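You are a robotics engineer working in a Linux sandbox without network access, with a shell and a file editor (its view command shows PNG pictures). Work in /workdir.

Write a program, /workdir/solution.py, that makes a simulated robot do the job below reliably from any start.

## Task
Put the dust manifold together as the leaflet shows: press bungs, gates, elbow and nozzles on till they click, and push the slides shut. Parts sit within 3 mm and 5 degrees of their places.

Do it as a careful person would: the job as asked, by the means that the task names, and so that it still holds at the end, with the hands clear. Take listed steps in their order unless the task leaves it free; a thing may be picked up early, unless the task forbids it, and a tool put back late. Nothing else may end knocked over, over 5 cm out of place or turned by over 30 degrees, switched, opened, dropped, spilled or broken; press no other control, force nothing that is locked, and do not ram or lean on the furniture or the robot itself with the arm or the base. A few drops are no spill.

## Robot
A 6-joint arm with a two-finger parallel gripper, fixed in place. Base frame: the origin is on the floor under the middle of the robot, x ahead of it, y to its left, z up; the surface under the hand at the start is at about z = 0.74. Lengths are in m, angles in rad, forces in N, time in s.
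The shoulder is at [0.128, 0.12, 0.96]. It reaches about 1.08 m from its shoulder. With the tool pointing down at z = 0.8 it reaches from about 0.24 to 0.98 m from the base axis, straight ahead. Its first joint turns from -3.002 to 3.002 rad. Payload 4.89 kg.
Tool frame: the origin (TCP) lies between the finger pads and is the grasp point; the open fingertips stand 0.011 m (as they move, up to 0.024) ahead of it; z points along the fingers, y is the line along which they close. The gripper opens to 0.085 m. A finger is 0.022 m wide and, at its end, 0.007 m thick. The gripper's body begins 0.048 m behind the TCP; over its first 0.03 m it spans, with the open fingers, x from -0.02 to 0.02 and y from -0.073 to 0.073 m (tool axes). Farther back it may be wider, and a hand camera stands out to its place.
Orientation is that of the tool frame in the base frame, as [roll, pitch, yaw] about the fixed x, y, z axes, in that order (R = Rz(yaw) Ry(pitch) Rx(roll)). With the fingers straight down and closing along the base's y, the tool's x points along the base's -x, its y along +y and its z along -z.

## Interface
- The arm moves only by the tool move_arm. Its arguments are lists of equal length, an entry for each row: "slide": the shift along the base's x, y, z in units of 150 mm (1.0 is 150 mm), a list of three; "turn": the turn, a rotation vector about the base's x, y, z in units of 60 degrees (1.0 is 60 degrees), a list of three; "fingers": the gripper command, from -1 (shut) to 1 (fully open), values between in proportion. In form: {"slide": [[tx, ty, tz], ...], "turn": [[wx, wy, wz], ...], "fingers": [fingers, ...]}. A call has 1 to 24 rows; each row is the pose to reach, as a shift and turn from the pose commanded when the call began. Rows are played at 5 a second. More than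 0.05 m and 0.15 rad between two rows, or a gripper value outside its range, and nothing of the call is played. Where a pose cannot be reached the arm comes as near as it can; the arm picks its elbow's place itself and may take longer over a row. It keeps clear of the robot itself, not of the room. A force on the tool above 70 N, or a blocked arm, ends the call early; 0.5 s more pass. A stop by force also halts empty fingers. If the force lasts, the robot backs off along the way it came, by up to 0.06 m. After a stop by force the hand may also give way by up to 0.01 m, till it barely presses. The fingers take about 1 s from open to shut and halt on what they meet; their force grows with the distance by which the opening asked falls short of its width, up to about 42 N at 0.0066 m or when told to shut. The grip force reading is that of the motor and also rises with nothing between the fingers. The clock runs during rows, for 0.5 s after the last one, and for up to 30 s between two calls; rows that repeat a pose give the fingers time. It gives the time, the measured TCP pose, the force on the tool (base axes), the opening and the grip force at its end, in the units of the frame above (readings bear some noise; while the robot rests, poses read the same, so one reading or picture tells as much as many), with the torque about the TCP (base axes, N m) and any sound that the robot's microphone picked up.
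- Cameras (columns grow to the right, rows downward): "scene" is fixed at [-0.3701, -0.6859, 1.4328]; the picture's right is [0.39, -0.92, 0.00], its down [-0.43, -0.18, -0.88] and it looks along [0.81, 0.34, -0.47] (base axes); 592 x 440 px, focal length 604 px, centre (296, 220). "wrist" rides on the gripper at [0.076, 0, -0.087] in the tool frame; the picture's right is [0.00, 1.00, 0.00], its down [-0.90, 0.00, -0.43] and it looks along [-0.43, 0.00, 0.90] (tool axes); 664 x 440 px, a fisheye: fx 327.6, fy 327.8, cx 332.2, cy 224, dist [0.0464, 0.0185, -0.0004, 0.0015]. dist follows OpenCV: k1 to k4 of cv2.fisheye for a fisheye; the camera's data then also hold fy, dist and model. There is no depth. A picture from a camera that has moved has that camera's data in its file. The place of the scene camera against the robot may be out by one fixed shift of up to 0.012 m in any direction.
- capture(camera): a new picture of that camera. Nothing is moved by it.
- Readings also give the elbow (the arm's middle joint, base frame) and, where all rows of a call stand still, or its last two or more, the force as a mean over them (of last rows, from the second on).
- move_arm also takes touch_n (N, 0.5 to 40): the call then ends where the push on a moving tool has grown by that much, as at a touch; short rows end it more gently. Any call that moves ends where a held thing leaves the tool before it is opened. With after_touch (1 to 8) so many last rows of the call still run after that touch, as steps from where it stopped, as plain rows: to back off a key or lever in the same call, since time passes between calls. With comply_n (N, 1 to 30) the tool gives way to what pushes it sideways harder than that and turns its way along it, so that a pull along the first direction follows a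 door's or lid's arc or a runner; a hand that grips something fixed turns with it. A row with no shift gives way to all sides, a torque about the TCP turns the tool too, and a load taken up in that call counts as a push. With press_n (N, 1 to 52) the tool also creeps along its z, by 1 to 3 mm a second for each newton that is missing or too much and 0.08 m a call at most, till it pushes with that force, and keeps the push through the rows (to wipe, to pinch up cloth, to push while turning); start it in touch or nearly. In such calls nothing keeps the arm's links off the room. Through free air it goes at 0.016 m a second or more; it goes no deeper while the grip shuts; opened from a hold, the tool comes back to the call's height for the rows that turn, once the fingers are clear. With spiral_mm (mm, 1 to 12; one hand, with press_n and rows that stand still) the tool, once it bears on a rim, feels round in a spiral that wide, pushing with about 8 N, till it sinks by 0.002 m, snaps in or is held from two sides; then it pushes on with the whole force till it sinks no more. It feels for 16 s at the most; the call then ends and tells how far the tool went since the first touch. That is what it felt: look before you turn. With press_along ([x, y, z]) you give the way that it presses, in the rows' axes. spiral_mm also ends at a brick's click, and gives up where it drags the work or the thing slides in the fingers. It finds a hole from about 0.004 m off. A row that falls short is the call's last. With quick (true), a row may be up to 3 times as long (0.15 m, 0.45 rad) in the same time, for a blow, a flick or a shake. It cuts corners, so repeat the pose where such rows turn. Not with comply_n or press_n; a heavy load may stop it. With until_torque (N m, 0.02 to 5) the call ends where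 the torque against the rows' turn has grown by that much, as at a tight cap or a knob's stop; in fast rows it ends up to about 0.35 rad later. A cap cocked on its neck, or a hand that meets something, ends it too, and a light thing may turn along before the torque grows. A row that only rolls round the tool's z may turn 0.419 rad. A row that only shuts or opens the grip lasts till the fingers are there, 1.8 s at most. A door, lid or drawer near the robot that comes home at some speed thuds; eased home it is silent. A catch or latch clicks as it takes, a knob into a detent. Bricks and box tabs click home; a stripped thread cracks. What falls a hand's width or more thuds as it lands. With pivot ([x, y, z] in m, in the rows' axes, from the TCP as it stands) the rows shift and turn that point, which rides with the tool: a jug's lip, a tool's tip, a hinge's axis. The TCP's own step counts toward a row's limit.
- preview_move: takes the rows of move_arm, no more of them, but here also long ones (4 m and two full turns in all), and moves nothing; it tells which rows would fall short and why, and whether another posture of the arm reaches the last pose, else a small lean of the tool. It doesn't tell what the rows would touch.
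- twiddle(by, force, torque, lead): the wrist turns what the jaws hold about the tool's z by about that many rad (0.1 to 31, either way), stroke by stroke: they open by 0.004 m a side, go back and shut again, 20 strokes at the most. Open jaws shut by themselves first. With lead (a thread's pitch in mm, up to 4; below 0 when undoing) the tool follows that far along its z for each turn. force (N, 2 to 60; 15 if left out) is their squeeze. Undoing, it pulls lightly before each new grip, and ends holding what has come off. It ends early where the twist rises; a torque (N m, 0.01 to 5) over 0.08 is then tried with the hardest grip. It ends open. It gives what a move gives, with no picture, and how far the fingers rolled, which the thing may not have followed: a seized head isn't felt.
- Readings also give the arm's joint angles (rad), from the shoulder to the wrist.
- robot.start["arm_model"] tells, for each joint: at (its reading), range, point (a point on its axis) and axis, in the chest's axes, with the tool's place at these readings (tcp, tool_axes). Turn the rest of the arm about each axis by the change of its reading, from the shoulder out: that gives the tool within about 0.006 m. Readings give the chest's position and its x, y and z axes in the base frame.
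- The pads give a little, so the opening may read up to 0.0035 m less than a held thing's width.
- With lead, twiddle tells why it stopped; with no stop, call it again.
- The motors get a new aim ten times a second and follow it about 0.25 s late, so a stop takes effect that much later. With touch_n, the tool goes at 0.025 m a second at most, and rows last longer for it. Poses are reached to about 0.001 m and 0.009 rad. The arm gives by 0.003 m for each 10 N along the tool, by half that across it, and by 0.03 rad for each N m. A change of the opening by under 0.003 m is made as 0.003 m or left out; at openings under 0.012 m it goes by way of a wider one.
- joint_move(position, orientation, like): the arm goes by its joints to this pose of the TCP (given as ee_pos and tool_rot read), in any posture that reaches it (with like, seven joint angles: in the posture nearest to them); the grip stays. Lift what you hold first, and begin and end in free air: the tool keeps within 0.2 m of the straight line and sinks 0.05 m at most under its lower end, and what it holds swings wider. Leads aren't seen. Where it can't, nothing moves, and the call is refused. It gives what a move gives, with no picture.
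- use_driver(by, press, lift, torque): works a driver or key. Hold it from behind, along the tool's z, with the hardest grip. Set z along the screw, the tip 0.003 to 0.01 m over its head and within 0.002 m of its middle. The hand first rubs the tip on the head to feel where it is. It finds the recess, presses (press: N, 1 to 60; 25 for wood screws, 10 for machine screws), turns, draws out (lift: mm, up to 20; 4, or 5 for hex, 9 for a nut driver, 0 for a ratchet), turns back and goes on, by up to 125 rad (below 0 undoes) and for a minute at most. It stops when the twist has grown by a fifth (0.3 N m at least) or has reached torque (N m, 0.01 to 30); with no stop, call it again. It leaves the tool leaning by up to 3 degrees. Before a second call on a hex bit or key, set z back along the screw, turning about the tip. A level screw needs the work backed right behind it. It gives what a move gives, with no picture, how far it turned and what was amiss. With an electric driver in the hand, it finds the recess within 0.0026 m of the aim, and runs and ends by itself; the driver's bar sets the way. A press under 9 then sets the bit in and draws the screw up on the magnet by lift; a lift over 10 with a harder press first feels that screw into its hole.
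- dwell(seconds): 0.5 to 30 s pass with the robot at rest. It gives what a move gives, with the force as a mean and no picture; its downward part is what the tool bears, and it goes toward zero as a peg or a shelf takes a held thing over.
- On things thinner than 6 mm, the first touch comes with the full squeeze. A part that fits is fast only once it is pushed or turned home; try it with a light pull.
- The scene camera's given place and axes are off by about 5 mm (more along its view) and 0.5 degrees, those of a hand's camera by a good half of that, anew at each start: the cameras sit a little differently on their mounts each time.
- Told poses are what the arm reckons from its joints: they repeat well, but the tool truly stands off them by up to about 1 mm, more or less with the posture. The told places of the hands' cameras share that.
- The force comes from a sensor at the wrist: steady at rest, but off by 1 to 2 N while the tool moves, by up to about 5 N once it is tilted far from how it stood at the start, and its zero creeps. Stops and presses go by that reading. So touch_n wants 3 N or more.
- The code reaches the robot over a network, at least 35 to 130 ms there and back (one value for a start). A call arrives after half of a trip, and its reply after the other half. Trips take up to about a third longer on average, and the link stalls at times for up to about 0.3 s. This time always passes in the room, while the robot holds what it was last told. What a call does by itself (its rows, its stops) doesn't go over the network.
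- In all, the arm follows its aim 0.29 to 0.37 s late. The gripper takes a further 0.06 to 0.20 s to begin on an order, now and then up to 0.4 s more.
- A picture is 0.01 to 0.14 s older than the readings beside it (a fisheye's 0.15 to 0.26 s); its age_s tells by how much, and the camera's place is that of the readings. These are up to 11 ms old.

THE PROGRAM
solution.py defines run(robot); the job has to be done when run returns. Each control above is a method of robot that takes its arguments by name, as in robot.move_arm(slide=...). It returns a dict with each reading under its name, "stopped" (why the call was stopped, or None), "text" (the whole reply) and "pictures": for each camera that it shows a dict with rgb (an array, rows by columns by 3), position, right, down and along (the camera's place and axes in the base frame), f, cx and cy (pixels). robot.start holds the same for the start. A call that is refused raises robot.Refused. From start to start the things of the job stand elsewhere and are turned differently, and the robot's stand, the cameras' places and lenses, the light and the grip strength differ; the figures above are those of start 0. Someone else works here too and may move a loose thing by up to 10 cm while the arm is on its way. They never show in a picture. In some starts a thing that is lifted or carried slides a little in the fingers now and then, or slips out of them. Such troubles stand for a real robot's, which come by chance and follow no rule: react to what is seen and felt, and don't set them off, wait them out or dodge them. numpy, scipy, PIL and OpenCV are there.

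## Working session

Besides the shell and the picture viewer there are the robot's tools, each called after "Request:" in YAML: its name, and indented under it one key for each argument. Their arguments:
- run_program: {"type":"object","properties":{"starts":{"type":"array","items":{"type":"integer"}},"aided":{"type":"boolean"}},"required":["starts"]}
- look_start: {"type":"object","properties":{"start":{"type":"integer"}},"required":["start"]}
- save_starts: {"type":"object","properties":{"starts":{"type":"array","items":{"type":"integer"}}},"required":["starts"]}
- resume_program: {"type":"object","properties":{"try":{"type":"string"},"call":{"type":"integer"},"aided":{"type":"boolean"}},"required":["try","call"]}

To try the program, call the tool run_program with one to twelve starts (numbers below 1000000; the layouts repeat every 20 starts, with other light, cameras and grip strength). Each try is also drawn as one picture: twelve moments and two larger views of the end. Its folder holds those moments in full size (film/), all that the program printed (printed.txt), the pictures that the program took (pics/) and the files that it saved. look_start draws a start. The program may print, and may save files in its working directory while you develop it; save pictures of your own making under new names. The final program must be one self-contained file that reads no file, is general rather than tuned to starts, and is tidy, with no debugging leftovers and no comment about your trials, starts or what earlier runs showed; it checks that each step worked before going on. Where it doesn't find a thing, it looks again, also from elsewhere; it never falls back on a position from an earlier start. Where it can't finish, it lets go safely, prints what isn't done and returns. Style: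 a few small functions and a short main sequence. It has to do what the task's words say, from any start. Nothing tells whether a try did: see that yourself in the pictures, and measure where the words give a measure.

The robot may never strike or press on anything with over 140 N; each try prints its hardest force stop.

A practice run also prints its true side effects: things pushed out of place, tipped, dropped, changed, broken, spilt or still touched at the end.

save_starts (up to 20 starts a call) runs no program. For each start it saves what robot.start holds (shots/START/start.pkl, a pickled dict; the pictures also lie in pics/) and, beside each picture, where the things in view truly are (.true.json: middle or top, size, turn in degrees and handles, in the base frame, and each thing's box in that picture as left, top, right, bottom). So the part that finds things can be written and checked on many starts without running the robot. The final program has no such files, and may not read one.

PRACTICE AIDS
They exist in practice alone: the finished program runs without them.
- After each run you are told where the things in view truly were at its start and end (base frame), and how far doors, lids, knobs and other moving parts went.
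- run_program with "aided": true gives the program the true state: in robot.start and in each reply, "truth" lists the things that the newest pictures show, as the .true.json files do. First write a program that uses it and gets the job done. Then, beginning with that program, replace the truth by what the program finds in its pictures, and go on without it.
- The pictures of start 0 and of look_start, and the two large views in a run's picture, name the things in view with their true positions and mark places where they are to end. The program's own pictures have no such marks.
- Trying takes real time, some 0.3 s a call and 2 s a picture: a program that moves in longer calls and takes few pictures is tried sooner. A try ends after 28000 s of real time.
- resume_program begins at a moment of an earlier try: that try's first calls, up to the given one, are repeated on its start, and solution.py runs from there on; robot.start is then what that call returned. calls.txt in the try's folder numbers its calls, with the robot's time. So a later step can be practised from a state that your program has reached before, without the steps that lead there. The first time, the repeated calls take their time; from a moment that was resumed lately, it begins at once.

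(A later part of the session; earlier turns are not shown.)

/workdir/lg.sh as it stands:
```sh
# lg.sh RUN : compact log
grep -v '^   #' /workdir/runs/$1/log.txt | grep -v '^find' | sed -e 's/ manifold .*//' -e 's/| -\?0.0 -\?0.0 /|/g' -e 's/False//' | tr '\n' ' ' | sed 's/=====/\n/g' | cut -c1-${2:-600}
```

```bash
cd /workdir; cat motion.py; cat devlog.py
```

```text
# ------------------------------------------------------------------ the arm

SHOULDER, MOST_STRETCH = np.array([60, 0, 960]), 804


def hand_at(pose):
    """The tool pointing down at a frame's origin, fingers along its x, camera on its -y side."""
    return pose @ np.array([[0, -1, 0, 0], [-1, 0, 0, 0], [0, 0, -1, 0], [0, 0, 0, 1.0]])


def stretch(tool):
    """The length that upper arm and forearm span for a pose of the tool; 817 when straight."""
    wrist = tool[:3, 3] - 242 * tool[:3, 2] - SHOULDER
    bearing = np.arctan2(wrist[1], wrist[0]) - np.arcsin(134 / np.linalg.norm(wrist[:2]))
    side = np.array([-np.sin(bearing), np.cos(bearing), 0])
    return np.linalg.norm(wrist - 134 * side - 100 * unit(np.cross(tool[:3, 2], side)))


def within_reach(tool, pivot=None):
    """The pose, leant back toward the robot about a pivot as far as the arm's reach asks."""
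    pivot = (tool if pivot is None else pivot)[:3, 3]
    axis = unit(np.cross(pivot - SHOULDER, [0, 0, 1]))
    for angle in np.arange(0, 0.8, 0.01):
        pose = shift(*pivot) @ twist(np.r_[0, 0, 0, angle * axis]) @ shift(*-pivot) @ tool
        if stretch(pose) < MOST_STRETCH:
            break
    return pose


def looking_at(pose, distance):
    """The tool's pose whose camera sees a frame's origin from so far above, clear of the fingers."""
    return within_reach(hand_at(pose @ shift(0, 76 - 0.17 * distance, distance - 87)), pose)


class Trouble(Exception):
    """A step did not go as it should."""


class Arm:
    """Moves to absolute poses, keeping track of the pose last commanded."""

    def __init__(self, robot):
        self.robot, self.heard = robot, ""
        self.read(robot.start)
        self.aim, self.asked = self.pose, self.opening
        self.mount, self.wood = np.eye(4), None
        self.held = None    # the pose, in the tool's frame, of what the fingers hold

    def read(self, reply):
        self.pose = shift(*np.multiply(reply["ee_pos"], 1000))
        self.pose[:3, :3] = Rotation.from_euler("xyz", reply["tool_rot"]).as_matrix()
        self.opening = reply["grip_width"] * 1000
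        self.force = np.array(reply.get("mean force", reply["force"]))
        self.heard += str(reply.get("heard", ""))
        self.stopped = reply["stopped"]

    def play(self, poses, **options):
        """One call of move_arm; tells whether it ran to its end."""
        start = self.aim
        turns = [Rotation.from_matrix(pose[:3, :3] @ start[:3, :3].T).as_rotvec() for pose in poses]
        reply = self.robot.move_arm(
            slide=[((pose - start)[:3, 3] / 150).tolist() for pose in poses],
            turn=[(turn / np.radians(60)).tolist() for turn in turns],
            fingers=[float(np.clip(self.asked / 42.5 - 1, -1, 1))] * len(poses), **options)
        self.read(reply)
        self.aim = poses[-1]
        if "row's line" in reply["text"]:
            way = unit((poses[-1] - start)[:3, 3])
            self.aim = shift(*way * (way @ (self.pose - poses[-1])[:3, 3])) @ poses[-1]
        elif self.stopped or "spiral_mm" in options or (
                np.linalg.norm(self.force) < 5 and gap(self.pose, self.aim) > 4):
            self.aim = self.pose
        if "left the tool" in str(self.stopped):
            self.held = None
        trace(self, poses, options, reply)  # DEV
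        return not self.stopped

    def move(self, goal, opening=None, step=35, rest=0, **options):
        """Goes straight to a pose, by step mm a row; tells whether nothing stopped it."""
        self.asked = self.asked if opening is None else opening
        start = self.aim
        way = (goal - start)[:3, 3]
        turn = Rotation.from_matrix(goal[:3, :3] @ start[:3, :3].T).as_rotvec()
        count = int(max(np.linalg.norm(way) / step, np.linalg.norm(turn) / 0.13)) + 1
        poses = []
        for share in np.arange(1, count + 1) / count:
            pose = twist(np.r_[0, 0, 0, turn * share]) @ start
            pose[:3, 3] = start[:3, 3] + way * share
            poses.append(pose)
        poses += [goal] * rest
        return all(self.play(poses[i:i + 24], **options) for i in range(0, len(poses), 24))

    def go(self, goal, opening=None, **options):
        """A move through what should be free air."""
        if not self.move(goal, opening, **options):
            raise Trouble(f"the arm {self.stopped}")

    def feel(self, way, force, step=2):
        """Shifts the tool till it pushes with a force; tells whether it met anything."""
        return not self.move(shift(*way) @ self.aim, step=step, touch_n=force)

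    def fingers(self, opening):
        self.move(self.aim, opening, rest=2)

    def release(self, opening):
        self.held = None
        self.fingers(opening)

    def part(self):
        """The pose of what the fingers hold."""
        if self.held is None:
            raise Trouble("it slipped out of the fingers")
        return self.pose @ self.held

    def hand_for(self, pose):
        """The tool's pose that brings what the fingers hold to a pose."""
        return pose @ inv(self.part()) @ self.pose

    def rise(self, height):
        if self.aim[2, 3] < height - 1:
            self.go(within_reach(at_height(self.aim, height)), step=20)

    def travel(self, goal, height, opening=None):
        """Goes up to a height of the TCP and across, to a pose or to above it."""
        self.rise(height)
        self.go(within_reach(at_height(goal, max(height, goal[2, 3]))), opening, rest=1)

    def look(self):
        picture = self.robot.capture(camera="wrist")["pictures"]["wrist"]
        keep(self, picture)  # DEV
        return View(picture, self.pose, self.opening, self.mount, self.wood)


# ------------------------------------------------------------------ finding the manifold

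def scan_poses(hint):
    """High poses, tilted outward, from which to search the table; those facing the hint first."""
    toward = np.degrees(np.arctan2(hint[1, 3], hint[0, 3]))
    bearings = sorted(range(-75, 50, 25), key=lambda bearing: abs(bearing - toward))
    return [hand_at(spin(bearing) @ shift(reach, 0, TABLE + 360) @ spin(-90) @ lean(tilt))
            for reach, tilt in ((560, 20), (450, 0)) for bearing in bearings]


def find_manifold(arm):
    """The manifold's rough pose, confirmed from straight above it."""
    top = TABLE + BOARD_HEIGHT + MANIFOLD_HEIGHT
    pictures = arm.robot.start["pictures"]
    guess = max(guess_manifold(View(pictures["scene"]), top),
                guess_manifold(View(pictures["wrist"], arm.pose, arm.opening), top), key=first)
    for pose in [None] + scan_poses(guess[1]):
        if pose is not None:
            arm.travel(pose, pose[2, 3], 85)
            guess = guess_manifold(arm.look(), top)
        if guess[0] > (0.8 if pose is None else 0.6):
            arm.travel(looking_at(guess[1], 340), arm.aim[2, 3], 85)
            view = arm.look()
            manifold, share = fit(MANIFOLD, guess_manifold(view, top)[1], view,
                                  (10, 10, 10, 0, 0, 0.1), (9, 6, 4, 3, 2))
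            if share > 0.7:
                return manifold
    raise Trouble("the manifold is nowhere to be seen")


def measure_manifold(arm, manifold):
    """Feels the manifold's height, and calibrates the wrist camera on its spigots and holes."""
    views = []
    for yaw in (80, -80, 0):
        arm.go(looking_at(manifold @ shift(0, 20) @ spin(yaw), 230), 85, rest=2)
        views.append(arm.look())
    bare = hand_at(manifold @ shift(84, 55, fingertip(20)))
    arm.go(shift(z=50) @ bare, 20)
    arm.go(shift(z=16) @ bare)
    if arm.feel((0, 0, -30), 4):
        manifold = at_height(manifold, arm.pose[2, 3] - fingertip(arm.opening))
    arm.go(shift(z=50) @ bare)
    arm.mount, manifold, share = calibrate(views, manifold)
    if share < 0.7:
        raise Trouble("the pictures of the manifold do not agree")
    wood = apply(manifold, [(x, y, 0) for x in range(-150, 151, 10) for y in (30, 78)])
    arm.wood = np.median(sample(views[-1].chroma, views[-1].project(wood)), 0)
    return manifold


# DEV-ONLY BELOW
import pickle, os
CALLS = [0]
def show(p):
    u = untwist(p)
    return "[%.1f %.1f %.1f | %.1f %.1f %.1f]" % (*u[:3], *np.degrees(u[3:]))
def log(*a):
    with open('log.txt', 'a') as f: print(*a, file=f)
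def trace(arm, poses, options, reply):
    CALLS[0] += 1
    log('   #%d t%.0f n%d' % (CALLS[0], reply['time'], len(poses)), np.round(arm.pose[:3, 3], 1), 'off', np.round((arm.pose - arm.aim)[:3, 3], 1), 'F', np.round(arm.force, 1),
        'w%.1f/%.0f g%.0f s%.0f' % (arm.opening, arm.asked, reply['gripper_force'], stretch(arm.pose)), options or '', reply.get('heard', ''), (arm.stopped or '')[11:50],
        reply['text'][:120].replace('\n', ' ') if 'spiral_mm' in options or 'short' in reply['text'] else '')
def keep(arm, picture):
    CALLS[0] += 1
    n = len([f for f in os.listdir('.') if f.startswith('k_')]) + 1
    log('   #%d pic %d' % (CALLS[0], n))
    pickle.dump(({k: v for k, v in picture.items() if k != 'rgb'}, arm.pose, arm.opening, arm.mount, arm.wood), open('k_%03d.pkl' % n, 'wb'))
def save_state(bench, step):
    log('=====', step.part.name, 'call', CALLS[0], 'manifold', show(bench.manifold))
    pickle.dump((bench.manifold, bench.arm.mount, bench.arm.wood, bench.skyline), open('state_%d.pkl' % CALLS[0], 'wb'))
def resumed(robot, path):
    arm = Arm(robot)
    m, arm.mount, arm.wood, skyline = pickle.load(open(path, 'rb'))
    bench = Bench(arm, m); bench.skyline = skyline
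    return bench
```

```bash
cd /workdir; cat vision.py
```

```text
"""Assembles the dust manifold: bungs, rings, gates, elbow, slides and nozzles.

Lengths are in mm and poses are 4x4 matrices in the base frame.  A part's frame has its
origin under its middle, z up, x along the row of spigots and y away from the labels.
"""
from dataclasses import dataclass, field
from operator import itemgetter

import cv2
import numpy as np
from scipy.spatial.transform import Rotation


# ------------------------------------------------------------------ poses

def shift(x=0.0, y=0.0, z=0.0):
    pose = np.eye(4)
    pose[:3, 3] = x, y, z
    return pose


def twist(step):
    """The pose for a shift step[:3] and a rotation vector step[3:]."""
    pose = shift(*step[:3])
    pose[:3, :3] = Rotation.from_rotvec(step[3:]).as_matrix()
    return pose


def untwist(pose):
    return np.r_[pose[:3, 3], Rotation.from_matrix(pose[:3, :3]).as_rotvec()]


def spin(degrees):
    return twist([0, 0, 0, 0, 0, np.radians(degrees)])


def lean(degrees):
    return twist([0, 0, 0, np.radians(degrees), 0, 0])


def gap(pose, other):
    return np.linalg.norm((pose - other)[:3, 3])


def at_height(pose, z):
    return shift(z=z - pose[2, 3]) @ pose


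def heading(pose):
    return np.degrees(np.arctan2(pose[1, 0], pose[0, 0]))


def apply(pose, points):
    return np.asarray(points) @ pose[:3, :3].T + pose[:3, 3]


def unit(vectors):
    return vectors / np.maximum(np.linalg.norm(vectors, axis=-1, keepdims=True), 1e-9)


inv, first = np.linalg.inv, itemgetter(0)


# ------------------------------------------------------------------ shapes

def circle(radius, x=0.0, y=0.0, z=0.0):
    angle = np.linspace(0, 2 * np.pi, 48, endpoint=False)
    return np.c_[x + radius * np.cos(angle), y + radius * np.sin(angle), np.full(48, z)]


def lathe(*profile):
    return np.vstack([circle(radius, z=z) for radius, z in profile])


def block(xs, ys, zs):
    return np.array([(x, y, z) for x in xs for y in ys for z in zs], float)


def bend(degrees, radius, ahead=0.0):
    """A section of the elbow's pipe, so far round its bend."""
    turn = shift(24, 0, 26) @ twist([0, 0, 0, 0, np.radians(degrees), 0]) @ shift(-24, 0, ahead)
    return apply(turn, circle(radius))


@dataclass(eq=False)
class Shape:
    name: str
    colour: str
    solids: list                                # convex pieces that make up its outline
    bores: list = field(default_factory=list)   # rims that are darker inside than outside
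    period: float = 0                           # degrees after which it repeats; 0 if round
    grip: np.ndarray = None                     # the fingertips' place; they close along its x
    width: float = 0                            # the opening at which they hold it

    @property
    def middle(self):
        points = np.vstack(self.solids + self.bores)
        return (points.min(0) + points.max(0)) / 2

    @property
    def height(self):
        return np.vstack(self.solids)[:, 2].max()


def nozzle_shape(colour, radius):
    solids = [lathe((19.5, 0), (19.5, 13)), lathe((24.8, 13), (24.8, 22.7)),
              lathe((radius + 0.6, 23), (radius + 0.2, 53), (radius - 0.8, 58.7))]
    return Shape(f"{colour} nozzle", colour, solids, grip=shift(z=26), width=2 * radius + 1)


def gate_shape(colour):
    return Shape(f"{colour} gate", colour, [block((-27.75, 27.75), (-27.75, 27.75), (0.2, 39.7))],
                 [circle(20.4, z=39.8)], 90, shift(z=22), 56)


TABLE = 740
SPIGOT_XS = (-126, -42, 42, 126)
HOLES = ((-84, 57), (0, 57))
COLOURS = ("red", "blue", "yellow")
BOARD_HEIGHT, MANIFOLD_HEIGHT, SPIGOT_HEIGHT = 19, 50, 22

SPIGOT = Shape("spigot", "black", [], [circle(17.3, z=SPIGOT_HEIGHT)])
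HOLE = Shape("hole", "black", [], [circle(14.45)])
MANIFOLD = Shape("manifold", "black", [], [SPIGOT.bores[0] + (x, 0, 0) for x in SPIGOT_XS]
                 + [HOLE.bores[0] + (x, y, 0) for x, y in HOLES], 360)
BUNG = Shape("bung", "orange",
             [lathe((13.8, 0), (13.8, 12)), lathe((18.8, 12), (18.8, 24.3), (17.3, 25.9))],
             grip=shift(z=15), width=38)
RING = Shape("ring", "black", [lathe((26.8, 0.4), (26.8, 7.6))], grip=shift(22, 0, 5), width=8.6)
GATES = [gate_shape(colour) for colour in COLOURS]
NOZZLES = [nozzle_shape(colour, radius) for colour, radius in zip(COLOURS, (15.5, 12.3, 18.0))]
SLIDE = Shape("slide", "pale", [block((-21.7, 21.7), (-13.7, -0.3), (17.7,)),
                                block((-21.75, 21.75), (0, 60.8), (4.6,))],    # its top faces
              period=360, grip=shift(0, -13, 3), width=44)
HANDLE = Shape("slide", "pale", SLIDE.solids[:1], period=360)
ELBOW = Shape("elbow", "grey",
              [lathe((24.3, 0), (24.3, 25.6)), np.vstack([bend(90, 24.3, 0.7), bend(90, 24.3, 15.7)])]
              + [np.vstack([bend(a, 22), bend(a + 15, 22)]) for a in range(0, 90, 15)],
              period=360, grip=shift(z=14) @ spin(90), width=49)


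def outline(shape, eye, spacing=2.5):
    """Points and tangents, in the shape's frame, along its outline as seen from eye."""
    if not shape.solids:
        return np.zeros((0, 3)), np.zeros((0, 3))
    along = unit(shape.middle - eye)
    right = unit(np.cross(along, [0.8, 0.6, 0.01]))
    across = np.array([right, np.cross(along, right)]).T * np.linalg.norm(shape.middle - eye)

    def flat(points):
        return (points - eye) @ across / ((points - eye) @ along)[:, None]

    hulls = [solid[cv2.convexHull(np.float32(flat(solid)), returnPoints=False)[:, 0]]
             for solid in shape.solids]
    corners = [flat(hull) for hull in hulls]
    sides = [np.roll(corner, -1, 0) - corner for corner in corners]
    points, tangents = [], []
    for i, hull in enumerate(hulls):
        way = np.r_[0, np.linalg.norm(sides[i], axis=1).cumsum()]
        place = np.interp(np.arange(spacing / 2, way[-1], spacing), way, np.arange(len(way)))
        edge = (np.roll(hull, -1, 0) - hull)[place.astype(int)]
        spot = hull[place.astype(int)] + edge * (place % 1)[:, None]
        seen, free = flat(spot), np.ones(len(spot), bool)
        for j in set(range(len(hulls))) - {i}:
            normal = unit(sides[j][:, ::-1] * [1, -1])
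            outside = (seen @ normal.T - (corners[j] * normal).sum(1)).max(1)
            free &= outside > (0.2 if j < i else -0.2)
        points.append(spot[free])
        tangents.append(unit(edge[free]))
    return np.vstack(points), np.vstack(tangents)


# ------------------------------------------------------------------ pictures

def fingertip(opening):
    """How far the fingertips stand ahead of the TCP."""
    return np.sqrt(57.15 ** 2 - (opening / 2 - 4.9) ** 2) - 32.4


def sample(image, pixels):
    pixels = np.float32(pixels)
    flat = pixels.reshape(len(pixels), -1, 2)
    values = cv2.remap(image, flat[..., 0], flat[..., 1], cv2.INTER_LINEAR,
                       borderMode=cv2.BORDER_REPLICATE)
    return values.reshape(pixels.shape[:-1] + image.shape[2:])


# Each colour's log(red / green) and log(blue / green), less those of the kit's wood.
TINTS = {"red": (0.62, 0.1), "blue": (-0.42, 0.58), "yellow": (0.15, -0.55), "orange": (0.4, -0.22),
         "grey": (-0.16, 0.3)}


class View:
    """A picture with its camera's model, and the tool's pose when it was taken."""

    def __init__(self, picture, tool=None, opening=None, mount=np.eye(4), wood=None):
        self.rgb = cv2.GaussianBlur(np.float32(picture["rgb"]), (0, 0), 0.6)
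        self.brightness = np.log(self.rgb.mean(2) + 8)
        smooth = np.log(cv2.GaussianBlur(self.rgb, (0, 0), 0.7) + 6)
        self.chroma = smooth[..., [0, 2]] - smooth[..., [1]]
        self.told = shift(*np.multiply(picture["position"], 1000))
        axes = np.array([picture["right"], picture["down"], picture["along"]]).T
        self.told[:3, :3] = Rotation.from_matrix(axes).as_matrix()
        self.camera = self.told @ mount
        self.focal = np.array([picture["f"], picture.get("fy", picture["f"])])
        self.centre = np.array([picture["cx"], picture["cy"]])
        self.fisheye = picture.get("dist") if picture.get("model") == "fisheye" else None
        self.tool, self.wood, self.maps = tool, wood, {}
        self.clear = np.zeros(self.brightness.shape, np.float32)
        self.clear[4:-4, 4:-4] = 1
        if tool is not None:
            self.mask_gripper(opening)

    def mask_gripper(self, opening):
        half, tip = opening / 2, fingertip(opening)
        for side in (np.array([1, 1, 1]), np.array([1, -1, 1])):
            for piece in (block((-12, 12), (half - 0.7, half + 9), (tip - 40, tip + 1)),
                          block((-10, 10), (half + 7, half + 18), (tip - 40, tip - 7)),
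                          block((-20, 20), (half - 0.7, half + 22), (tip - 50, tip - 37)),
                          block((-20, 20), (half + 15, half + 42), (-55, tip - 36)),
                          block((-22, 22), (0, half + 22), (-65, -48))):
                pixels = self.project(apply(self.tool, piece * side))
                cv2.fillConvexPoly(self.clear, cv2.convexHull(np.int32(pixels.round())), 0)
        self.clear = cv2.erode(self.clear, np.ones((3, 3)))

    def distort(self, angle):
        return angle * (1 + sum(k * angle ** (2 * i + 2) for i, k in enumerate(self.fisheye)))

    def project(self, points):
        local = apply(inv(self.camera), points)
        if self.fisheye is None:
            return self.centre + self.focal * local[..., :2] / np.maximum(local[..., 2:], 1e-3)
        angle = np.arctan2(np.linalg.norm(local[..., :2], axis=-1), local[..., 2])
        return self.centre + self.focal * unit(local[..., :2]) * self.distort(angle)[..., None]

    def scale(self, point):
        """Pixels per mm at a point."""
        return self.focal[0] / np.linalg.norm(point - self.camera[:3, 3])

    def on_level(self, pixel, z):
        """The point at height z that the wrist camera sees at a pixel."""
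        offset = (pixel - self.centre) / self.focal
        angles = np.linspace(0, 1.5, 600)
        angle = np.interp(np.linalg.norm(offset), self.distort(angles), angles)
        ray = self.camera[:3, :3] @ np.r_[unit(offset) * np.sin(angle), np.cos(angle)]
        return self.camera[:3, 3] + ray * (z - self.camera[2, 3]) / min(ray[2], -0.05)

    def trace(self, pose, points, tangents):
        """Pixels and outward normals of a shape's edge points."""
        pixels = self.project(apply(pose, points))
        along = unit(self.project(apply(pose, points + 0.1 * tangents)) - pixels)
        return pixels, along[:, ::-1] * [1, -1]

    def likeness(self, colour):
        """For each pixel, from 0 to 1, how well it goes with a part of that colour."""
        if colour not in self.maps:
            if colour == "black":
                around = cv2.morphologyEx(self.brightness, cv2.MORPH_CLOSE, np.ones((75, 75)))
                like = (around - self.brightness - 0.4) / 0.4
            elif colour == "pale":
                own = cv2.GaussianBlur(self.chroma, (0, 0), 0.8) - self.wood
                like = np.minimum(0.01 - own[..., 0], 0.2 - own[..., 1]) / 0.05
            else:
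                tint = np.array(TINTS[colour])
                own = self.chroma - self.wood
                share = own @ tint / (tint @ tint)
                stray = np.abs(own @ (tint[::-1] * [1, -1])) / (tint @ tint)
                like = (np.minimum(share, 1.4) - 1.7 * stray - 0.15) / 0.35
            self.maps[colour] = np.float32(np.clip(like, 0, 1))
        return self.maps[colour]


# ------------------------------------------------------------------ fitting shapes to pictures

def edge_offsets(view, pixels, normals, reach, colour):
    """How far along each normal the edge lies; nan where there is none.

    The edge leads out of the colour, or from dark to bright if no colour is given."""
    steps = np.arange(-reach - 2.5, reach + 2.51, 0.25)
    line = pixels[:, None] + steps[:, None] * normals[:, None]
    rgb = sum(sample(view.rgb, line + k * normals[:, None, ::-1] * [1, -1]) for k in (-1, 0, 1)) / 3
    slope = np.linalg.norm(rgb[:, 11:-7] - rgb[:, 7:-11], axis=2)
    before, peak, after = slope[:, :-2], slope[:, 1:-1], slope[:, 2:]
    inside = sample(view.likeness(colour) if colour else -2 * view.brightness, line)
    agrees = np.clip(inside[:, 2:-18] - inside[:, 18:-2], -1, 1)
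    steps = steps[10:-10]
    score = np.sqrt(peak) * (agrees + 0.1) * np.exp(-0.5 * (steps / reach) ** 2)
    score *= (peak >= before) & (peak > after) & (peak > 2.5)
    rows, best = np.arange(len(pixels)), score.argmax(1)
    before, peak, after = before[rows, best], peak[rows, best], after[rows, best]
    offsets = steps[best] + 0.125 * (before - after) / np.minimum(before - 2 * peak + after, -1e-6)
    return np.where(score[rows, best] > 0, offsets, np.nan)


def match(shape, pose, view, reach):
    """A function that gives the misses, in pixels, between a posed shape and the edges found.

    Also gives how many of the shape's edge points are in view."""
    groups = [(*outline(shape, apply(inv(pose), view.camera[:3, 3])), shape.colour)]
    groups += [(rim, unit(np.roll(rim, 1, 0) - np.roll(rim, -1, 0)), None) for rim in shape.bores]
    rows, in_view = [np.zeros((0, 7))], 0
    for points, tangents, colour in groups:
        if not len(points):
            continue
        pixels, normals = view.trace(pose, points, tangents)
        offsets = edge_offsets(view, pixels, normals, reach, colour)
        clear = sample(view.clear, pixels) > 0.99
        found = np.c_[points, pixels + offsets[:, None] * normals, normals]
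        rows.append(found[clear & np.isfinite(offsets)])
        in_view += clear.sum()
    points, edges, normals = np.split(np.vstack(rows), [3, 5], axis=1)
    return lambda at: ((view.project(apply(at, points)) - edges) * normals).sum(1), in_view


def solve(misses, spread, start, scale):
    """Robust least squares; each unknown is expected within its spread of zero."""
    free = np.flatnonzero(spread)
    spread, x = np.asarray(spread, float), start.copy()
    for _ in range(4):
        miss = misses(x)
        slopes = np.array([(misses(x + 1e-3 * spread * (np.arange(len(x)) == i)) - miss) / 1e-3
                           for i in free])
        weighted = slopes / (1 + (miss / scale) ** 2)
        strain = x[free] / spread[free]
        pull = 1 / (1 + (strain / 2) ** 2)
        x[free] -= spread[free] * np.linalg.solve(weighted @ slopes.T + np.diag(pull),
                                                  weighted @ miss + pull * strain)
    return x


def fit(shape, pose, view, spread, reaches=(5, 3, 2, 1.5)):
    """Moves a shape onto its edges.  Gives the pose and the share of edge points that fit."""
    spread = np.array(spread, float) * [1, 1, 1, 1, 1, shape.period > 0]
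    there, back, step = pose @ shift(*shape.middle), shift(*-shape.middle), np.zeros(6)
    for reach in reaches:
        misses, in_view = match(shape, there @ twist(step) @ back, view, reach)
        step = solve(lambda x: misses(there @ twist(x) @ back), spread, step, reach / 3)
    pose = there @ twist(step) @ back
    return pose, (np.abs(misses(pose)) < 1).sum() / max(in_view, 40)


STANDING = (10, 10, 0, 0, 0, 0.2)      # spreads for a thing on a known level
HELD = (3, 3, 0.6, 0.02, 0.02, 0.05)   # and for one in the fingers


def contrast(shape, pose, view, shifts):
    """How well the shape's outline parts its colour from the rest, for each shift in pixels."""
    pixels, normals = view.trace(pose, *outline(shape, apply(inv(pose), view.camera[:3, 3]), 5))
    like, line = view.likeness(shape.colour), pixels + shifts[:, None]
    clear = sample(view.clear, line)
    step = sample(like, line - 3 * normals) - sample(like, line + 3 * normals)
    return (step * clear).sum(1) / np.maximum(clear.sum(1), 0.8 * len(pixels))


def line_up(shape, poses, view, reach):
    """The best of some rough poses, moved sideways by up to reach mm to cover its colour."""
    middle = apply(poses[0], shape.middle)
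    reach = round(reach * view.scale(middle) / 2) * 2
    shifts = np.mgrid[-reach:reach + 1:2, -reach:reach + 1:2].reshape(2, -1).T
    scores = np.array([contrast(shape, pose, view, shifts) for pose in poses])
    best, where = np.unravel_index(scores.argmax(), scores.shape)
    moved = view.on_level(view.project(middle) + shifts[where], middle[2])
    return shift(*moved - middle) @ poses[best]


def locate(shape, pose, view, spread):
    """Fits a part; gives its pose and a score up to 1 for how well outline and colour agree."""
    pose, share = fit(shape, pose, view, spread)
    return pose, share * contrast(shape, pose, view, np.zeros((1, 2)))[0]


def spots(shape, view):
    """The pixels round which most of the shape's colour lies."""
    size = view.focal[0] * 22 / (view.camera[2, 3] - TABLE - 40)
    blur = cv2.GaussianBlur(view.likeness(shape.colour) * view.clear, (0, 0), size)
    rows, columns = np.nonzero((blur == cv2.dilate(blur, np.ones((15, 15)))) & (blur > 0.1))
    return np.c_[columns, rows]


def detect(shape, view, level, yaw):
    """Scores and poses of the shape, best first.

    level(point) gives the height of the surface there, or None where no part can stand."""
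    found, back = [], shift(*-shape.middle)
    for pixel in spots(shape, view):
        z = level(view.on_level(pixel, TABLE + BOARD_HEIGHT + shape.middle[2]))
        if z is None:
            continue
        place = shift(*view.on_level(pixel, z + shape.middle[2]))
        turns = np.arange(-shape.period / 2, shape.period / 2, 9) if shape.period else [0]
        pose = line_up(shape, [place @ spin(yaw + turn) @ back for turn in turns], view, 18)
        ways = [pose, pose @ inv(back) @ spin(180) @ back][:1 + (shape.period == 360)]
        found.append(max((locate(shape, way, view, STANDING)[::-1] for way in ways), key=first))
    return sorted(found, key=first, reverse=True)


def dark_spots(view, xs, ys, z, radius):
    """A map of the level z that is high where a dark opening of that radius lies."""
    cell = xs[1] - xs[0]
    pixels = view.project(np.stack(np.broadcast_arrays(xs, ys[:, None], z), -1))
    level = cv2.GaussianBlur(sample(view.brightness, pixels), (0, 0), 1)
    around = [np.roll(level, np.int32(np.round(step[:2] / cell)), (0, 1))
              for step in circle(1.5 * radius)[::6]]
    inside = cv2.GaussianBlur(level, (0, 0), 0.3 * radius / cell)
    return np.clip(np.sort(around, 0)[1] - inside, 0, 0.7) / 0.7 * sample(view.clear, pixels)


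def guess_manifold(view, top):
    """A score up to 1 and a rough pose for the manifold's pattern of spigots and holes."""
    xs, ys = np.arange(-300, 1200, 3.0), np.arange(-1050, 1050, 3.0)
    spigots = dark_spots(view, xs, ys, top + SPIGOT_HEIGHT, 17.3)
    holes = dark_spots(view, xs, ys, top, 14.5)
    pattern = [(spigots, (x, 0, 0)) for x in SPIGOT_XS] + [(holes, (*at, 0)) for at in HOLES]
    best = (-1, None)
    for yaw in range(0, 360, 2):
        score = sum(np.roll(image, -np.int32(np.round(apply(spin(yaw), at)[1::-1] / 3)), (0, 1))
                    for image, at in pattern) / len(pattern)
        row, column = np.unravel_index(score.argmax(), score.shape)
        if score[row, column] > best[0]:
            best = (score[row, column], shift(xs[column], ys[row], top) @ spin(yaw))
    return best


def calibrate(views, manifold):
    """The wrist camera's offset on its mount and the manifold's pose, from turned views.

    The manifold's height is taken as given."""
    spread, x = [4, 4, 4, 0.01, 0.01, 0.01, 10, 10, 0, 0, 0, 0.1], np.zeros(12)

    def place(step):
        for view in views:
            view.camera = view.told @ twist(step[:6])
        return manifold @ twist(step[6:])

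    def all_misses(step):
        pose = place(step)
        return np.concatenate([misses(pose) for misses in matches])

    place(x)
    seen = [fit(MANIFOLD, manifold, view, (10, 10, 5, 0, 0, 0.1), (14, 9, 5, 3, 2))[0]
            for view in views]
    for reach in (3, 2, 1.5):
        matches = [match(MANIFOLD, pose, view, reach)[0] for pose, view in zip(seen, views)]
        x = solve(all_misses, spread, solve(all_misses, spread, x, 3 * reach - 4), 0.6)
        seen = [place(x)] * len(views)
    return twist(x[:6]), place(x), np.mean(np.abs(all_misses(x)) < 1)
```

```bash
cd /workdir; sh lg.sh 018_start4 2500; echo; echo; sh lg.sh 018_start13 500 | tail -4
```

```text
 bung call 15 hover bung ['[334.1 -128.5 -50.0 |-0.0]'] near [333.5 -128.3 -50.0 |-0.0] 0.96  held [-0.6 0.1 -0.1 | 0.1 0.0 0.0] 0.88 seat [0.0 0.0 0.0 |-0.0] 1.0 held [0.3 -0.1 -0.1 | 0.1 -0.0 0.0] 0.82 bears 0 0 [1.1 -2.0 12.3 | 2.0 1.0 -0.3] bears 0 1 [1.3 -2.0 12.3 | 1.7 0.8 0.2] bears 0 -1 [1.5 -2.3 12.3 | 1.7 0.7 0.2] bears 1 0 [1.8 -3.3 12.0 | 1.7 0.7 0.2] bears -1 0 [1.5 -3.0 12.1 | 1.7 0.7 0.2] bears 1 1 [1.9 -4.2 12.0 | 1.6 0.7 0.2] bears -1 1 [1.6 -3.9 12.0 | 1.3 1.0 -0.3] bears 1 -1 [1.7 -4.1 12.0 | 1.3 1.0 -0.3] bears -1 -1 [1.8 -4.3 12.0 | 1.3 0.8 -0.3] bears 0 2 [2.5 -4.3 11.7 | 1.2 0.5 0.1] bears 0 -2 [2.1 -5.4 11.9 | 1.2 0.5 0.1] TROUBLE it does not enter its seat hover bung ['[334.1 -53.4 -50.0 |-0.0]'] near [334.7 -53.1 -50.0 |-0.0] 0.31  TROUBLE it has moved hover bung ['[348.7 -136.8 -50.0 |-0.0]'] near [348.3 -136.9 -50.0 |-0.0] 0.96  held [-0.6 -0.0 -0.0 | 0.2 -0.1 0.0] 0.8 seat [0.1 -0.2 0.0 |-0.0] 1.0 held [0.4 0.4 0.1 | 0.4 -0.2 -0.0] 0.78 bears 0 0 [1.2 -1.4 12.3 | 2.6 1.0 -0.1] bears 0 1 [1.6 -2.0 12.2 | 1.9 1.0 -0.1] bears 0 -1 [1.5 -2.2 12.2 | 1.9 1.0 -0.1] bears 1 0 [2.3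 -3.5 12.1 | 1.8 0.9 -0.1] bears -1 0 [2.0 -3.6 12.2 | 1.6 0.6 -0.1] bears 1 1 [2.1 -3.8 12.2 | 1.6 0.6 -0.1] bears -1 1 [2.1 -3.9 12.2 | 1.6 0.6 -0.1] bears 1 -1 [2.2 -4.3 12.3 | 1.5 0.6 -0.1] bears -1 -1 [2.2 -4.5 12.3 | 1.5 0.6 -0.1] bears 0 2 [2.3 -4.5 12.3 | 1.5 0.6 -0.1] bears 0 -2 [2.3 -4.8 12.3 | 1.5 0.6 -0.1] TROUBLE it does not enter its seat hover bung ['[-83.9 -162.1 -50.0 |-0.0]'] near [-83.9 -162.2 -50.0 |-0.0] 0.98  held [-0.7 0.0 0.0 | 0.3 0.0 0.0] 0.72 seat [0.1 -0.0 0.0 |-0.0] 1.0 held [0.4 -0.2 -0.2 | 0.2 -0.0 -0.0] 0.75 bears 0 0 [1.6 -2.5 12.2 | 2.3 1.2 -0.1] bears 0 1 [1.6 -1.9 12.3 | 1.9 0.8 -0.1] bears 0 -1 [2.2 -3.1 12.1 | 1.9 0.8 -0.1] bears 1 0 [2.2 -3.1 12.1 | 1.9 0.8 -0.1] bears -1 0 [2.4 -3.5 12.0 | 1.6 0.5 -0.1] bears 1 1 [2.4 -3.7 12.0 | 1.6 0.5 -0.1] bears -1 1 [2.6 -3.8 12.0 | 1.6 0.5 -0.1] bears 1 -1 [2.5 -4.1 12.2 | 1.4 0.7 0.2] bears -1 -1 [1.9 -4.6 12.0 | 1.5 0.7 0.2] bears 0 2 [2.0 -4.8 12.0 | 1.5 0.7 0.2] bears 0 -2 [2.5 -5.6 12.0 | 1.4 0.8 0.2] TROUBLE it does not enter its seat hover bung ['[0.4 -161.8 -50.0 |-0.0]'] near [0.2 -162.1 -50.0 |-0.0] 1.0  held [-0.5 0.2 -0.4 | 0.1 0.0 0.0] 0.7 seat [0.2 -0.1 0.0 |-0.0] 1.0 held [-0.0 0.1 -0.1 | 0.2 -0.1 0.0] 0.8 bears 0 0 [1.0 -2.2 12.2 | 2.1 1.1 -0.1] bears 0 1 [0.7 -1.2 11.6 | 1.8 0.8 -0.1] bears 0 -1 [1.9 -2.3 12.0 | 1.4 0.4 -0.1] bears 1 0 [2.0 -2.6 12.0 | 1.4 0.4 -0.1


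 elbow call 209 hover elbow ['[334.8 53.7 -50.0 |-89.8]'] near [335.1 54.0 -50.0 |-89.9] 0.97  held [1.5 0.7 0.2 | -0.0 -0.2 -0.1] 0.91 seat [-0.1 -0.1 0.0 |-0.0] 0.9 held [0.2 -0.5 -0.1 |0.2] 0.87 bears 0 0 [0.5 -0.2 1.3 | -0.1 -0.2 -0.2] pressed 16 [0.5 0.0 1.3 | -0.1 -0.2 -0.2]  pressed 22 [0.7 -0.0 -6.2 | -0.1 -0.2 -0.2]  pressed 30 [0.4 -0.1 -14.0 | -0.1 -0.2 -0.2] snap check [0.4 0.4 0.0 |-0.7] 0.88 
 slide call 232 hover slide ['[-334.7 -175.9 -50.0 |-0.2]'] near [-334.4 -176.5 -50.0 |-0.4] 0.72  held [-0.2 2.1 0.2 | 0.2 0.2 0.3] 0.88 seat [0.1 0.1 0.0 |0.2] 1.0 held [0.8 -2.3 0.0 | 0.3 -0.3 0.8] 0.85 probe 0 0 [0.3 -51.3 -0.8 | -0.1 -0.1 0.1]  fed [-0.0 -29.6 -0.7 | -0.1 -0.1 0.0] [ 0.91895443 -0.0743152   0.        ]  pushed [ -0.  -25.3  28. ]  check [0.5 0.4 0.0 |-0.8] 0.62 
 slide call 258 hover slide ['[-334.4 -71.6 -50.0 |-0.2]'] near [-334.3 -71.5 -50.0 |-0.0] 0.95  held [0.5 -0.4 0.2 | 0.1 0.2 -0.1] 0.88 seat [0.6 0.4 0.0 |0.2] 0.99 held [-0.3 -0.5 -0.1 |0.5] 0.88 probe 0 0 [0.2 -59.3 -1.0 |0.1]  probe 0 1 [0.2 -58.6 -0.0 |0.1]  probe 0 -1 [0.8 -59.9 -1.8 |0.1]  probe 1 0 [1.6 -60.1 -1.1 |0.0]  probe -1 0 [0.1 -51.1 -0.7 |0.0]  fed [-0.6 -29.3 -1.1 |0.0] [0.14196444 0.14087617 0.6       ]  pushed [  0.8 -25.2  28.1]  check [-0.2 -0.2 0.0 |-0.0] 0.58 pushed [  0
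 slide call 304 hover slide ['[-334.7 33.7 -50.0 |-0.0]'] near [-335.3 33.6 -50.0 |-0.1] 0.92  held [0.2 -1.3 0.2 | 0.3 -0.1 0.7] 0.85 seat [-0.2 -0.1 0.0 |-0.2] 0.98 held [0.3 0.3 0.0 | -0.0 0.3 0.1] 0.9 probe 0 0 [0.6 -58.9 -0.8 | -0.2 -0.0 -0.1]  probe 0 1 [0.8 -59.1 0.0 | -0.2 -0.1 -0.2]  probe 0 -1 [1.3 -59.5 -1.3 | -0.2 -0.1 -0.2]  probe 1 0 [2.6 -59.8 -1.1 | -0.2 -0.1 -0.2]  probe -1 0 [0.8 -59.0 -0.9 | -0.1 -0.1 -0.2]  probe 1 1 [2.5 -60.0 -0.5 | -0.2 -0.1 -0.2]  probe -1 1 [0.4 -50.9 0.
```

```bash
cd /workdir; sed -n '18,75p' runs/018_start4/log.txt | cut -c1-220; echo; sh lg.sh 018_start13 1500 | tail -2
```

```text
   #16 t30 n1 [ 815.6 -415.7  882.9] off [ 0.   0.5 -0.1] F [ 0.3  0.6 -0.4] w20.5/20 g0 s770    
   #17 t34 n13 [ 960.2  -78.8 1000.7] off [-0.   0.5 -0.3] F [ 0.1  0.4 -0.4] w85.3/85 g0 s801    
   #18 pic 6
   #19 t37 n9 [ 801.9 -281.  1001.5] off [-0.1  0.1 -0.2] F [ 0.1  0.3 -0.7] w85.3/85 g0 s739    
   #20 pic 7
   #21 t40 n10 [ 604.7 -479.9 1002.2] off [-0.2  0.1  0.5] F [0.3 0.8 0.1] w85.3/85 g0 s677    
   #22 pic 8
find bung [('1.00', '[334.7 -52.9 -50.0 | 0.0 0.0 -0.0]'), ('0.90', '[334.9 -127.8 -50.0 | 0.0 0.0 -0.0]')]
   #23 t42 n6 [ 511.5 -463.9  868. ] off [ 0.4  0.4 -0. ] F [-0.1  0.4 -0.5] w85.3/85 g0 s555    
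   #24 pic 9
hover bung ['[334.1 -128.5 -50.0 | 0.0 0.0 -0.0]']
   #25 t44 n4 [ 511.5 -462.6  821.9] off [0.3 0.6 0.2] F [0.4 0.4 0.4] w63.9/64 g0 s543    
   #26 pic 10
near [333.5 -128.3 -50.0 | 0.0 0.0 -0.0] 0.96 False
   #27 t45 n1 [ 512.4 -462.7  822. ] off [0.7 0.2 0.3] F [0.5 0.3 0.4] w58.0/58 g0 s544    
   #28 t47 n7 [ 511.7 -463.   796.5] off [-0.  -0.1 -0.2] F [0.2 0.6 0. ] w58.0/58 g0 s540 {'touch_n': 6}   
   #29 t49 n3 [ 511.7 -463.   796.6] off [-0.  -0.1 -0.1] F [0.2 0.3 0.1] w38.1/0 g31 s540    
   #30 t51 n5 [ 512.2 -463.1  881.3] off [ 0.5 -0.2  0.3] F [ 0.   0.5 -0.8] w38.1/0 g30 s559    
   #31 t54 n13 [ 906.1 -364.1  880.5] off [ 0.4 -0.  -0.5] F [ 0.2  0.7 -0.3] w38.1/0 g31 s801    
   #32 pic 11
held [-0.6 0.1 -0.1 | 0.1 0.0 0.0] 0.88
seat [0.0 0.0 0.0 | 0.0 0.0 -0.0] 1.0
   #33 t56 n4 [ 937.  -297.2  881.1] off [ 0.2 -0.1  0.1] F [-0.4  0.6 -0.3] w38.1/0 g30 s803    
   #34 t57 n3 [ 936.3 -296.9  868.8] off [0. 0. 0.] F [ 0.6  0.4 -0.9] w38.1/0 g31 s817    time: 56.9 ee_pos: [0.9363, -0.2969, 0.8688] tool_rot: [3.119, 0.044, 2.365] force: [0.6, 0.4, -0.9] ft_torque: [-0.05, 
   #35 pic 12
held [0.3 -0.1 -0.1 | 0.1 -0.0 0.0] 0.82
   #36 t58 n5 [ 934.4 -296.   865.4] off [0. 0. 0.] F [ 0.2  0.4 -0.8] w38.1/0 g30 s816    time: 58.2 ee_pos: [0.9344, -0.296, 0.8654] tool_rot: [3.124, 0.038, 2.356] force: [0.2, 0.4, -0.8] ft_torque: [-0.05, 0
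   #37 t59 n3 [ 933.6 -296.2  862.4] off [0. 0. 0.] F [ 0.4  0.4 -0.6] w38.1/0 g30 s817    time: 59.2 ee_pos: [0.9336, -0.2962, 0.8624] tool_rot: [3.124, 0.028, 2.356] force: [0.4, 0.4, -0.6] ft_torque: [-0.05, 
   #38 t62 n13 [ 933.5 -296.1  847.1] off [-0.1  0.1  0. ] F [0.7 0.1 0.7] w38.1/0 g31 s815 {'touch_n': 6}  row 13: the force on the tool changed b 
bears 0 0 [1.1 -2.0 12.3 | 2.0 1.0 -0.3]
   #39 t63 n2 [ 934.4 -296.   847.8] off [0. 0. 0.] F [-0.3  0.8 -1. ] w38.1/0 g31 s817    time: 63.4 ee_pos: [0.9344, -0.296, 0.8478] tool_rot: [3.13, 0.023, 2.367] force: [-0.3, 0.8, -1.0] ft_torque: [-0.11, -
   #40 t65 n13 [ 933.6 -296.2  847.1] off [-0.8 -0.2  0. ] F [0.3 0.3 0. ] w38.1/0 g31 s817 {'touch_n': 6}  row 5: the force on the tool changed by 
bears 0 1 [1.3 -2.0 12.3 | 1.7 0.8 0.2]
   #41 t66 n2 [ 933.5 -296.2  847.1] off [0. 0. 0.] F [ 0.3  0.4 -0.1] w38.1/0 g30 s817    time: 65.8 ee_pos: [0.9335, -0.2962, 0.8471] tool_rot: [3.131, 0.021, 2.365] force: [0.3, 0.4, -0.1] ft_torque: [-0.05, 
   #42 t67 n13 [ 933.3 -296.1  847.1] off [-0.2  0.1  0. ] F [0.6 0.6 1. ] w38.1/0 g30 s817 {'touch_n': 6}  row 4: the force on the tool changed by 
bears 0 -1 [1.5 -2.3 12.3 | 1.7 0.7 0.2]
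   #43 t68 n2 [ 933.3 -296.1  847.1] off [0. 0. 0.] F [-0.1  0.6  0.4] w38.1/0 g30 s817    time: 68.2 ee_pos: [0.9333, -0.2961, 0.8471] tool_rot: [3.131, 0.021, 2.365] force: [-0.1, 0.6, 0.4] ft_torque: [-0.08, 
   #44 t70 n13 [ 932.4 -295.6  846.8] off [-0.9  0.5  0. ] F [0.8 0.3 0.2] w38.1/0 g30 s815 {'touch_n': 6}  row 5: the force on the tool changed by 
bears 1 0 [1.8 -3.3 12.0 | 1.7 0.7 0.2]
   #45 t71 n2 [ 933.  -295.6  846.9] off [0. 0. 0.] F [ 0.1  0.  -0.3] w38.1/0 g31 s816    time: 70.8 ee_pos: [0.933, -0.2956, 0.8469] tool_rot: [3.131, 0.021, 2.367] force: [0.1, 0.0, -0.3] ft_torque: [-0.03, 0
   #46 t72 n13 [ 932.9 -295.6  846.9] off [-0.1  0.   0. ] F [ 0.6  0.  -0.2] w38.1/0 g31 s816 {'touch_n': 6}  row 5: the force on the tool changed by 
bears -1 0 [1.5 -3.0 12.1 | 1.7 0.7 0.2]
   #47 t73 n2 [ 932.9 -295.5  846.9] off [0. 0. 0.] F [ 0.1  0.6 -0.6] w38.1/0 g30 s816    time: 73.3 ee_pos: [0.9329, -0.2955, 0.8469] tool_rot: [3.131, 0.021, 2.365] force: [0.1, 0.6, -0.6] ft_torque: [-0.08, 
   #48 t75 n13 [ 931.8 -295.1  846.8] off [-1.1  0.4  0. ] F [0.1 0.5 0.1] w38.1/0 g30 s815 {'touch_n': 6}  row 4: the force on the tool changed by 
bears 1 1 [1.9 -4.2 12.0 | 1.6 0.7 0.2]
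   #49 t76 n2 [ 932.1 -295.4  846.8] off [0. 0. 0.] F [ 0.2  0.9 -0.5] w38.1/0 g30 s816    time: 76.0 ee_pos: [0.9321, -0.2954, 0.8468] tool_rot: [3.124, 0.014, 2.356] force: [0.2, 0.9, -0.5] ft_torque: [-0.13, 
   #50 t78 n13 [ 932.1 -295.4  846.8] off [0. 0. 0.] F [0.3 1.1 0. ] w38.1/0 g31 s816 {'touch_n': 6}  row 5: the force on the tool changed by 
bears -1 1 [1.6 -3.9 12.0 | 1.3 1.0 -0.3]
   #51 t78 n2 [ 932.  -295.4  846.8] off [0. 0. 0.] F [ 0.3  0.9 -0.2] w38.1/0 g30 s816    time: 78.5 ee_pos: [0.932, -0.2954, 0.8468] tool_rot: [3.124, 0.014, 2.356] force: [0.3, 0.9, -0.2] ft_torque: [-0.13, 0
   #52 t80 n13 [ 931.9 -295.3  846.8] off [-0.1  0.1  0. ] F [0.6 0.9 0.2] w38.1/0 g31 s816 {'touch_n': 6}  row 4: the force on the tool changed by 
bears 1 -1 [1.7 -4.1 12.0 | 1.3 1.0 -0.3]
   #53 t81 n2 [ 931.9 -295.3  846.8] off [0. 0. 0.] F [ 0.4  0.9 -0.2] w38.1/0 g30 s816    time: 80.9 ee_pos: [0.9319, -0.2953, 0.8468] tool_rot: [3.124, 0.014, 2.356] force: [0.4, 0.9, -0.2] ft_torque: [-0.12, 
   #54 t82 n13 [ 931.8 -295.2  846.8] off [-0.1  0.1  0. ] F [0.3 0.7 0.6] w38.1/0 g30 s816 {'touch_n': 6}  row 4: the force on the tool changed by 
bears -1 -1 [1.8 -4.3 12.0 | 1.3 0.8 -0.3]
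   #55 t84 n2 [ 931.6 -295.3  846.7] off [0. 0. 0.] F [-0.3  0.3 -0.7] w38.1/0 g30 s817    time: 83.9 ee_pos: [0.9316, -0.2953, 0.8467] tool_rot: [3.131, 0.012, 2.363] force: [-0.3, 0.3, -0.7] ft_torque: [-0.05,
   #56 t85 n13 [ 931.5 -295.6  846.5] off [-0.1 -0.3  0. ] F [-0.4  0.5  0. ] w38.1/0 g30 s817 {'touch_n': 6}  row 5: the force on the tool changed by 
bears 0 2 [2.5 -4.3 11.7 | 1.2 0.5 0.1]
   #57 t86 n2 [ 931.4 -294.5  847.7] off [0. 0. 0.] F [-0.3  0.6 -0.9] w38.1/0 g30 s817    time: 86.4 ee_pos: [0.9314, -0.2945, 0.8477] tool_rot: [3.133, 0.012, 2.363] force: [-0.3, 0.6, -0.9] ft_torque: [-0.07,

 slide call 258 hover slide ['[-334.4 -71.6 -50.0 |-0.2]'] near [-334.3 -71.5 -50.0 |-0.0] 0.95  held [0.5 -0.4 0.2 | 0.1 0.2 -0.1] 0.88 seat [0.6 0.4 0.0 |0.2] 0.99 held [-0.3 -0.5 -0.1 |0.5] 0.88 probe 0 0 [0.2 -59.3 -1.0 |0.1]  probe 0 1 [0.2 -58.6 -0.0 |0.1]  probe 0 -1 [0.8 -59.9 -1.8 |0.1]  probe 1 0 [1.6 -60.1 -1.1 |0.0]  probe -1 0 [0.1 -51.1 -0.7 |0.0]  fed [-0.6 -29.3 -1.1 |0.0] [0.14196444 0.14087617 0.6       ]  pushed [  0.8 -25.2  28.1]  check [-0.2 -0.2 0.0 |-0.0] 0.58 pushed [  0.8 -25.4  28.1]  check [-0.4 0.5 0.0 |1.5] 0.76 
 slide call 304 hover slide ['[-334.7 33.7 -50.0 |-0.0]'] near [-335.3 33.6 -50.0 |-0.1] 0.92  held [0.2 -1.3 0.2 | 0.3 -0.1 0.7] 0.85 seat [-0.2 -0.1 0.0 |-0.2] 0.98 held [0.3 0.3 0.0 | -0.0 0.3 0.1] 0.9 probe 0 0 [0.6 -58.9 -0.8 | -0.2 -0.0 -0.1]  probe 0 1 [0.8 -59.1 0.0 | -0.2 -0.1 -0.2]  probe 0 -1 [1.3 -59.5 -1.3 | -0.2 -0.1 -0.2]  probe 1 0 [2.6 -59.8 -1.1 | -0.2 -0.1 -0.2]  probe -1 0 [0.8 -59.0 -0.9 | -0.1 -0.1 -0.2]  probe 1 1 [2.5 -60.0 -0.5 | -0.2 -0.1 -0.2]  probe -1 1 [0.4 -50.9 0.0 | -0.2 -0.0 -0.1]  fed [0.3 -29.0 -0.3 |-0.1] [-0.56244654 -1.13298451 -2.1       ]  pushed [  1.7 -25.3  28.2]  check [0.5 0.3 0.0 |1.4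] 0.49 pushed [  1.9 -25.1  28.2]  check [0.4 0.2 0.0 |-0.6] 0.6 
```

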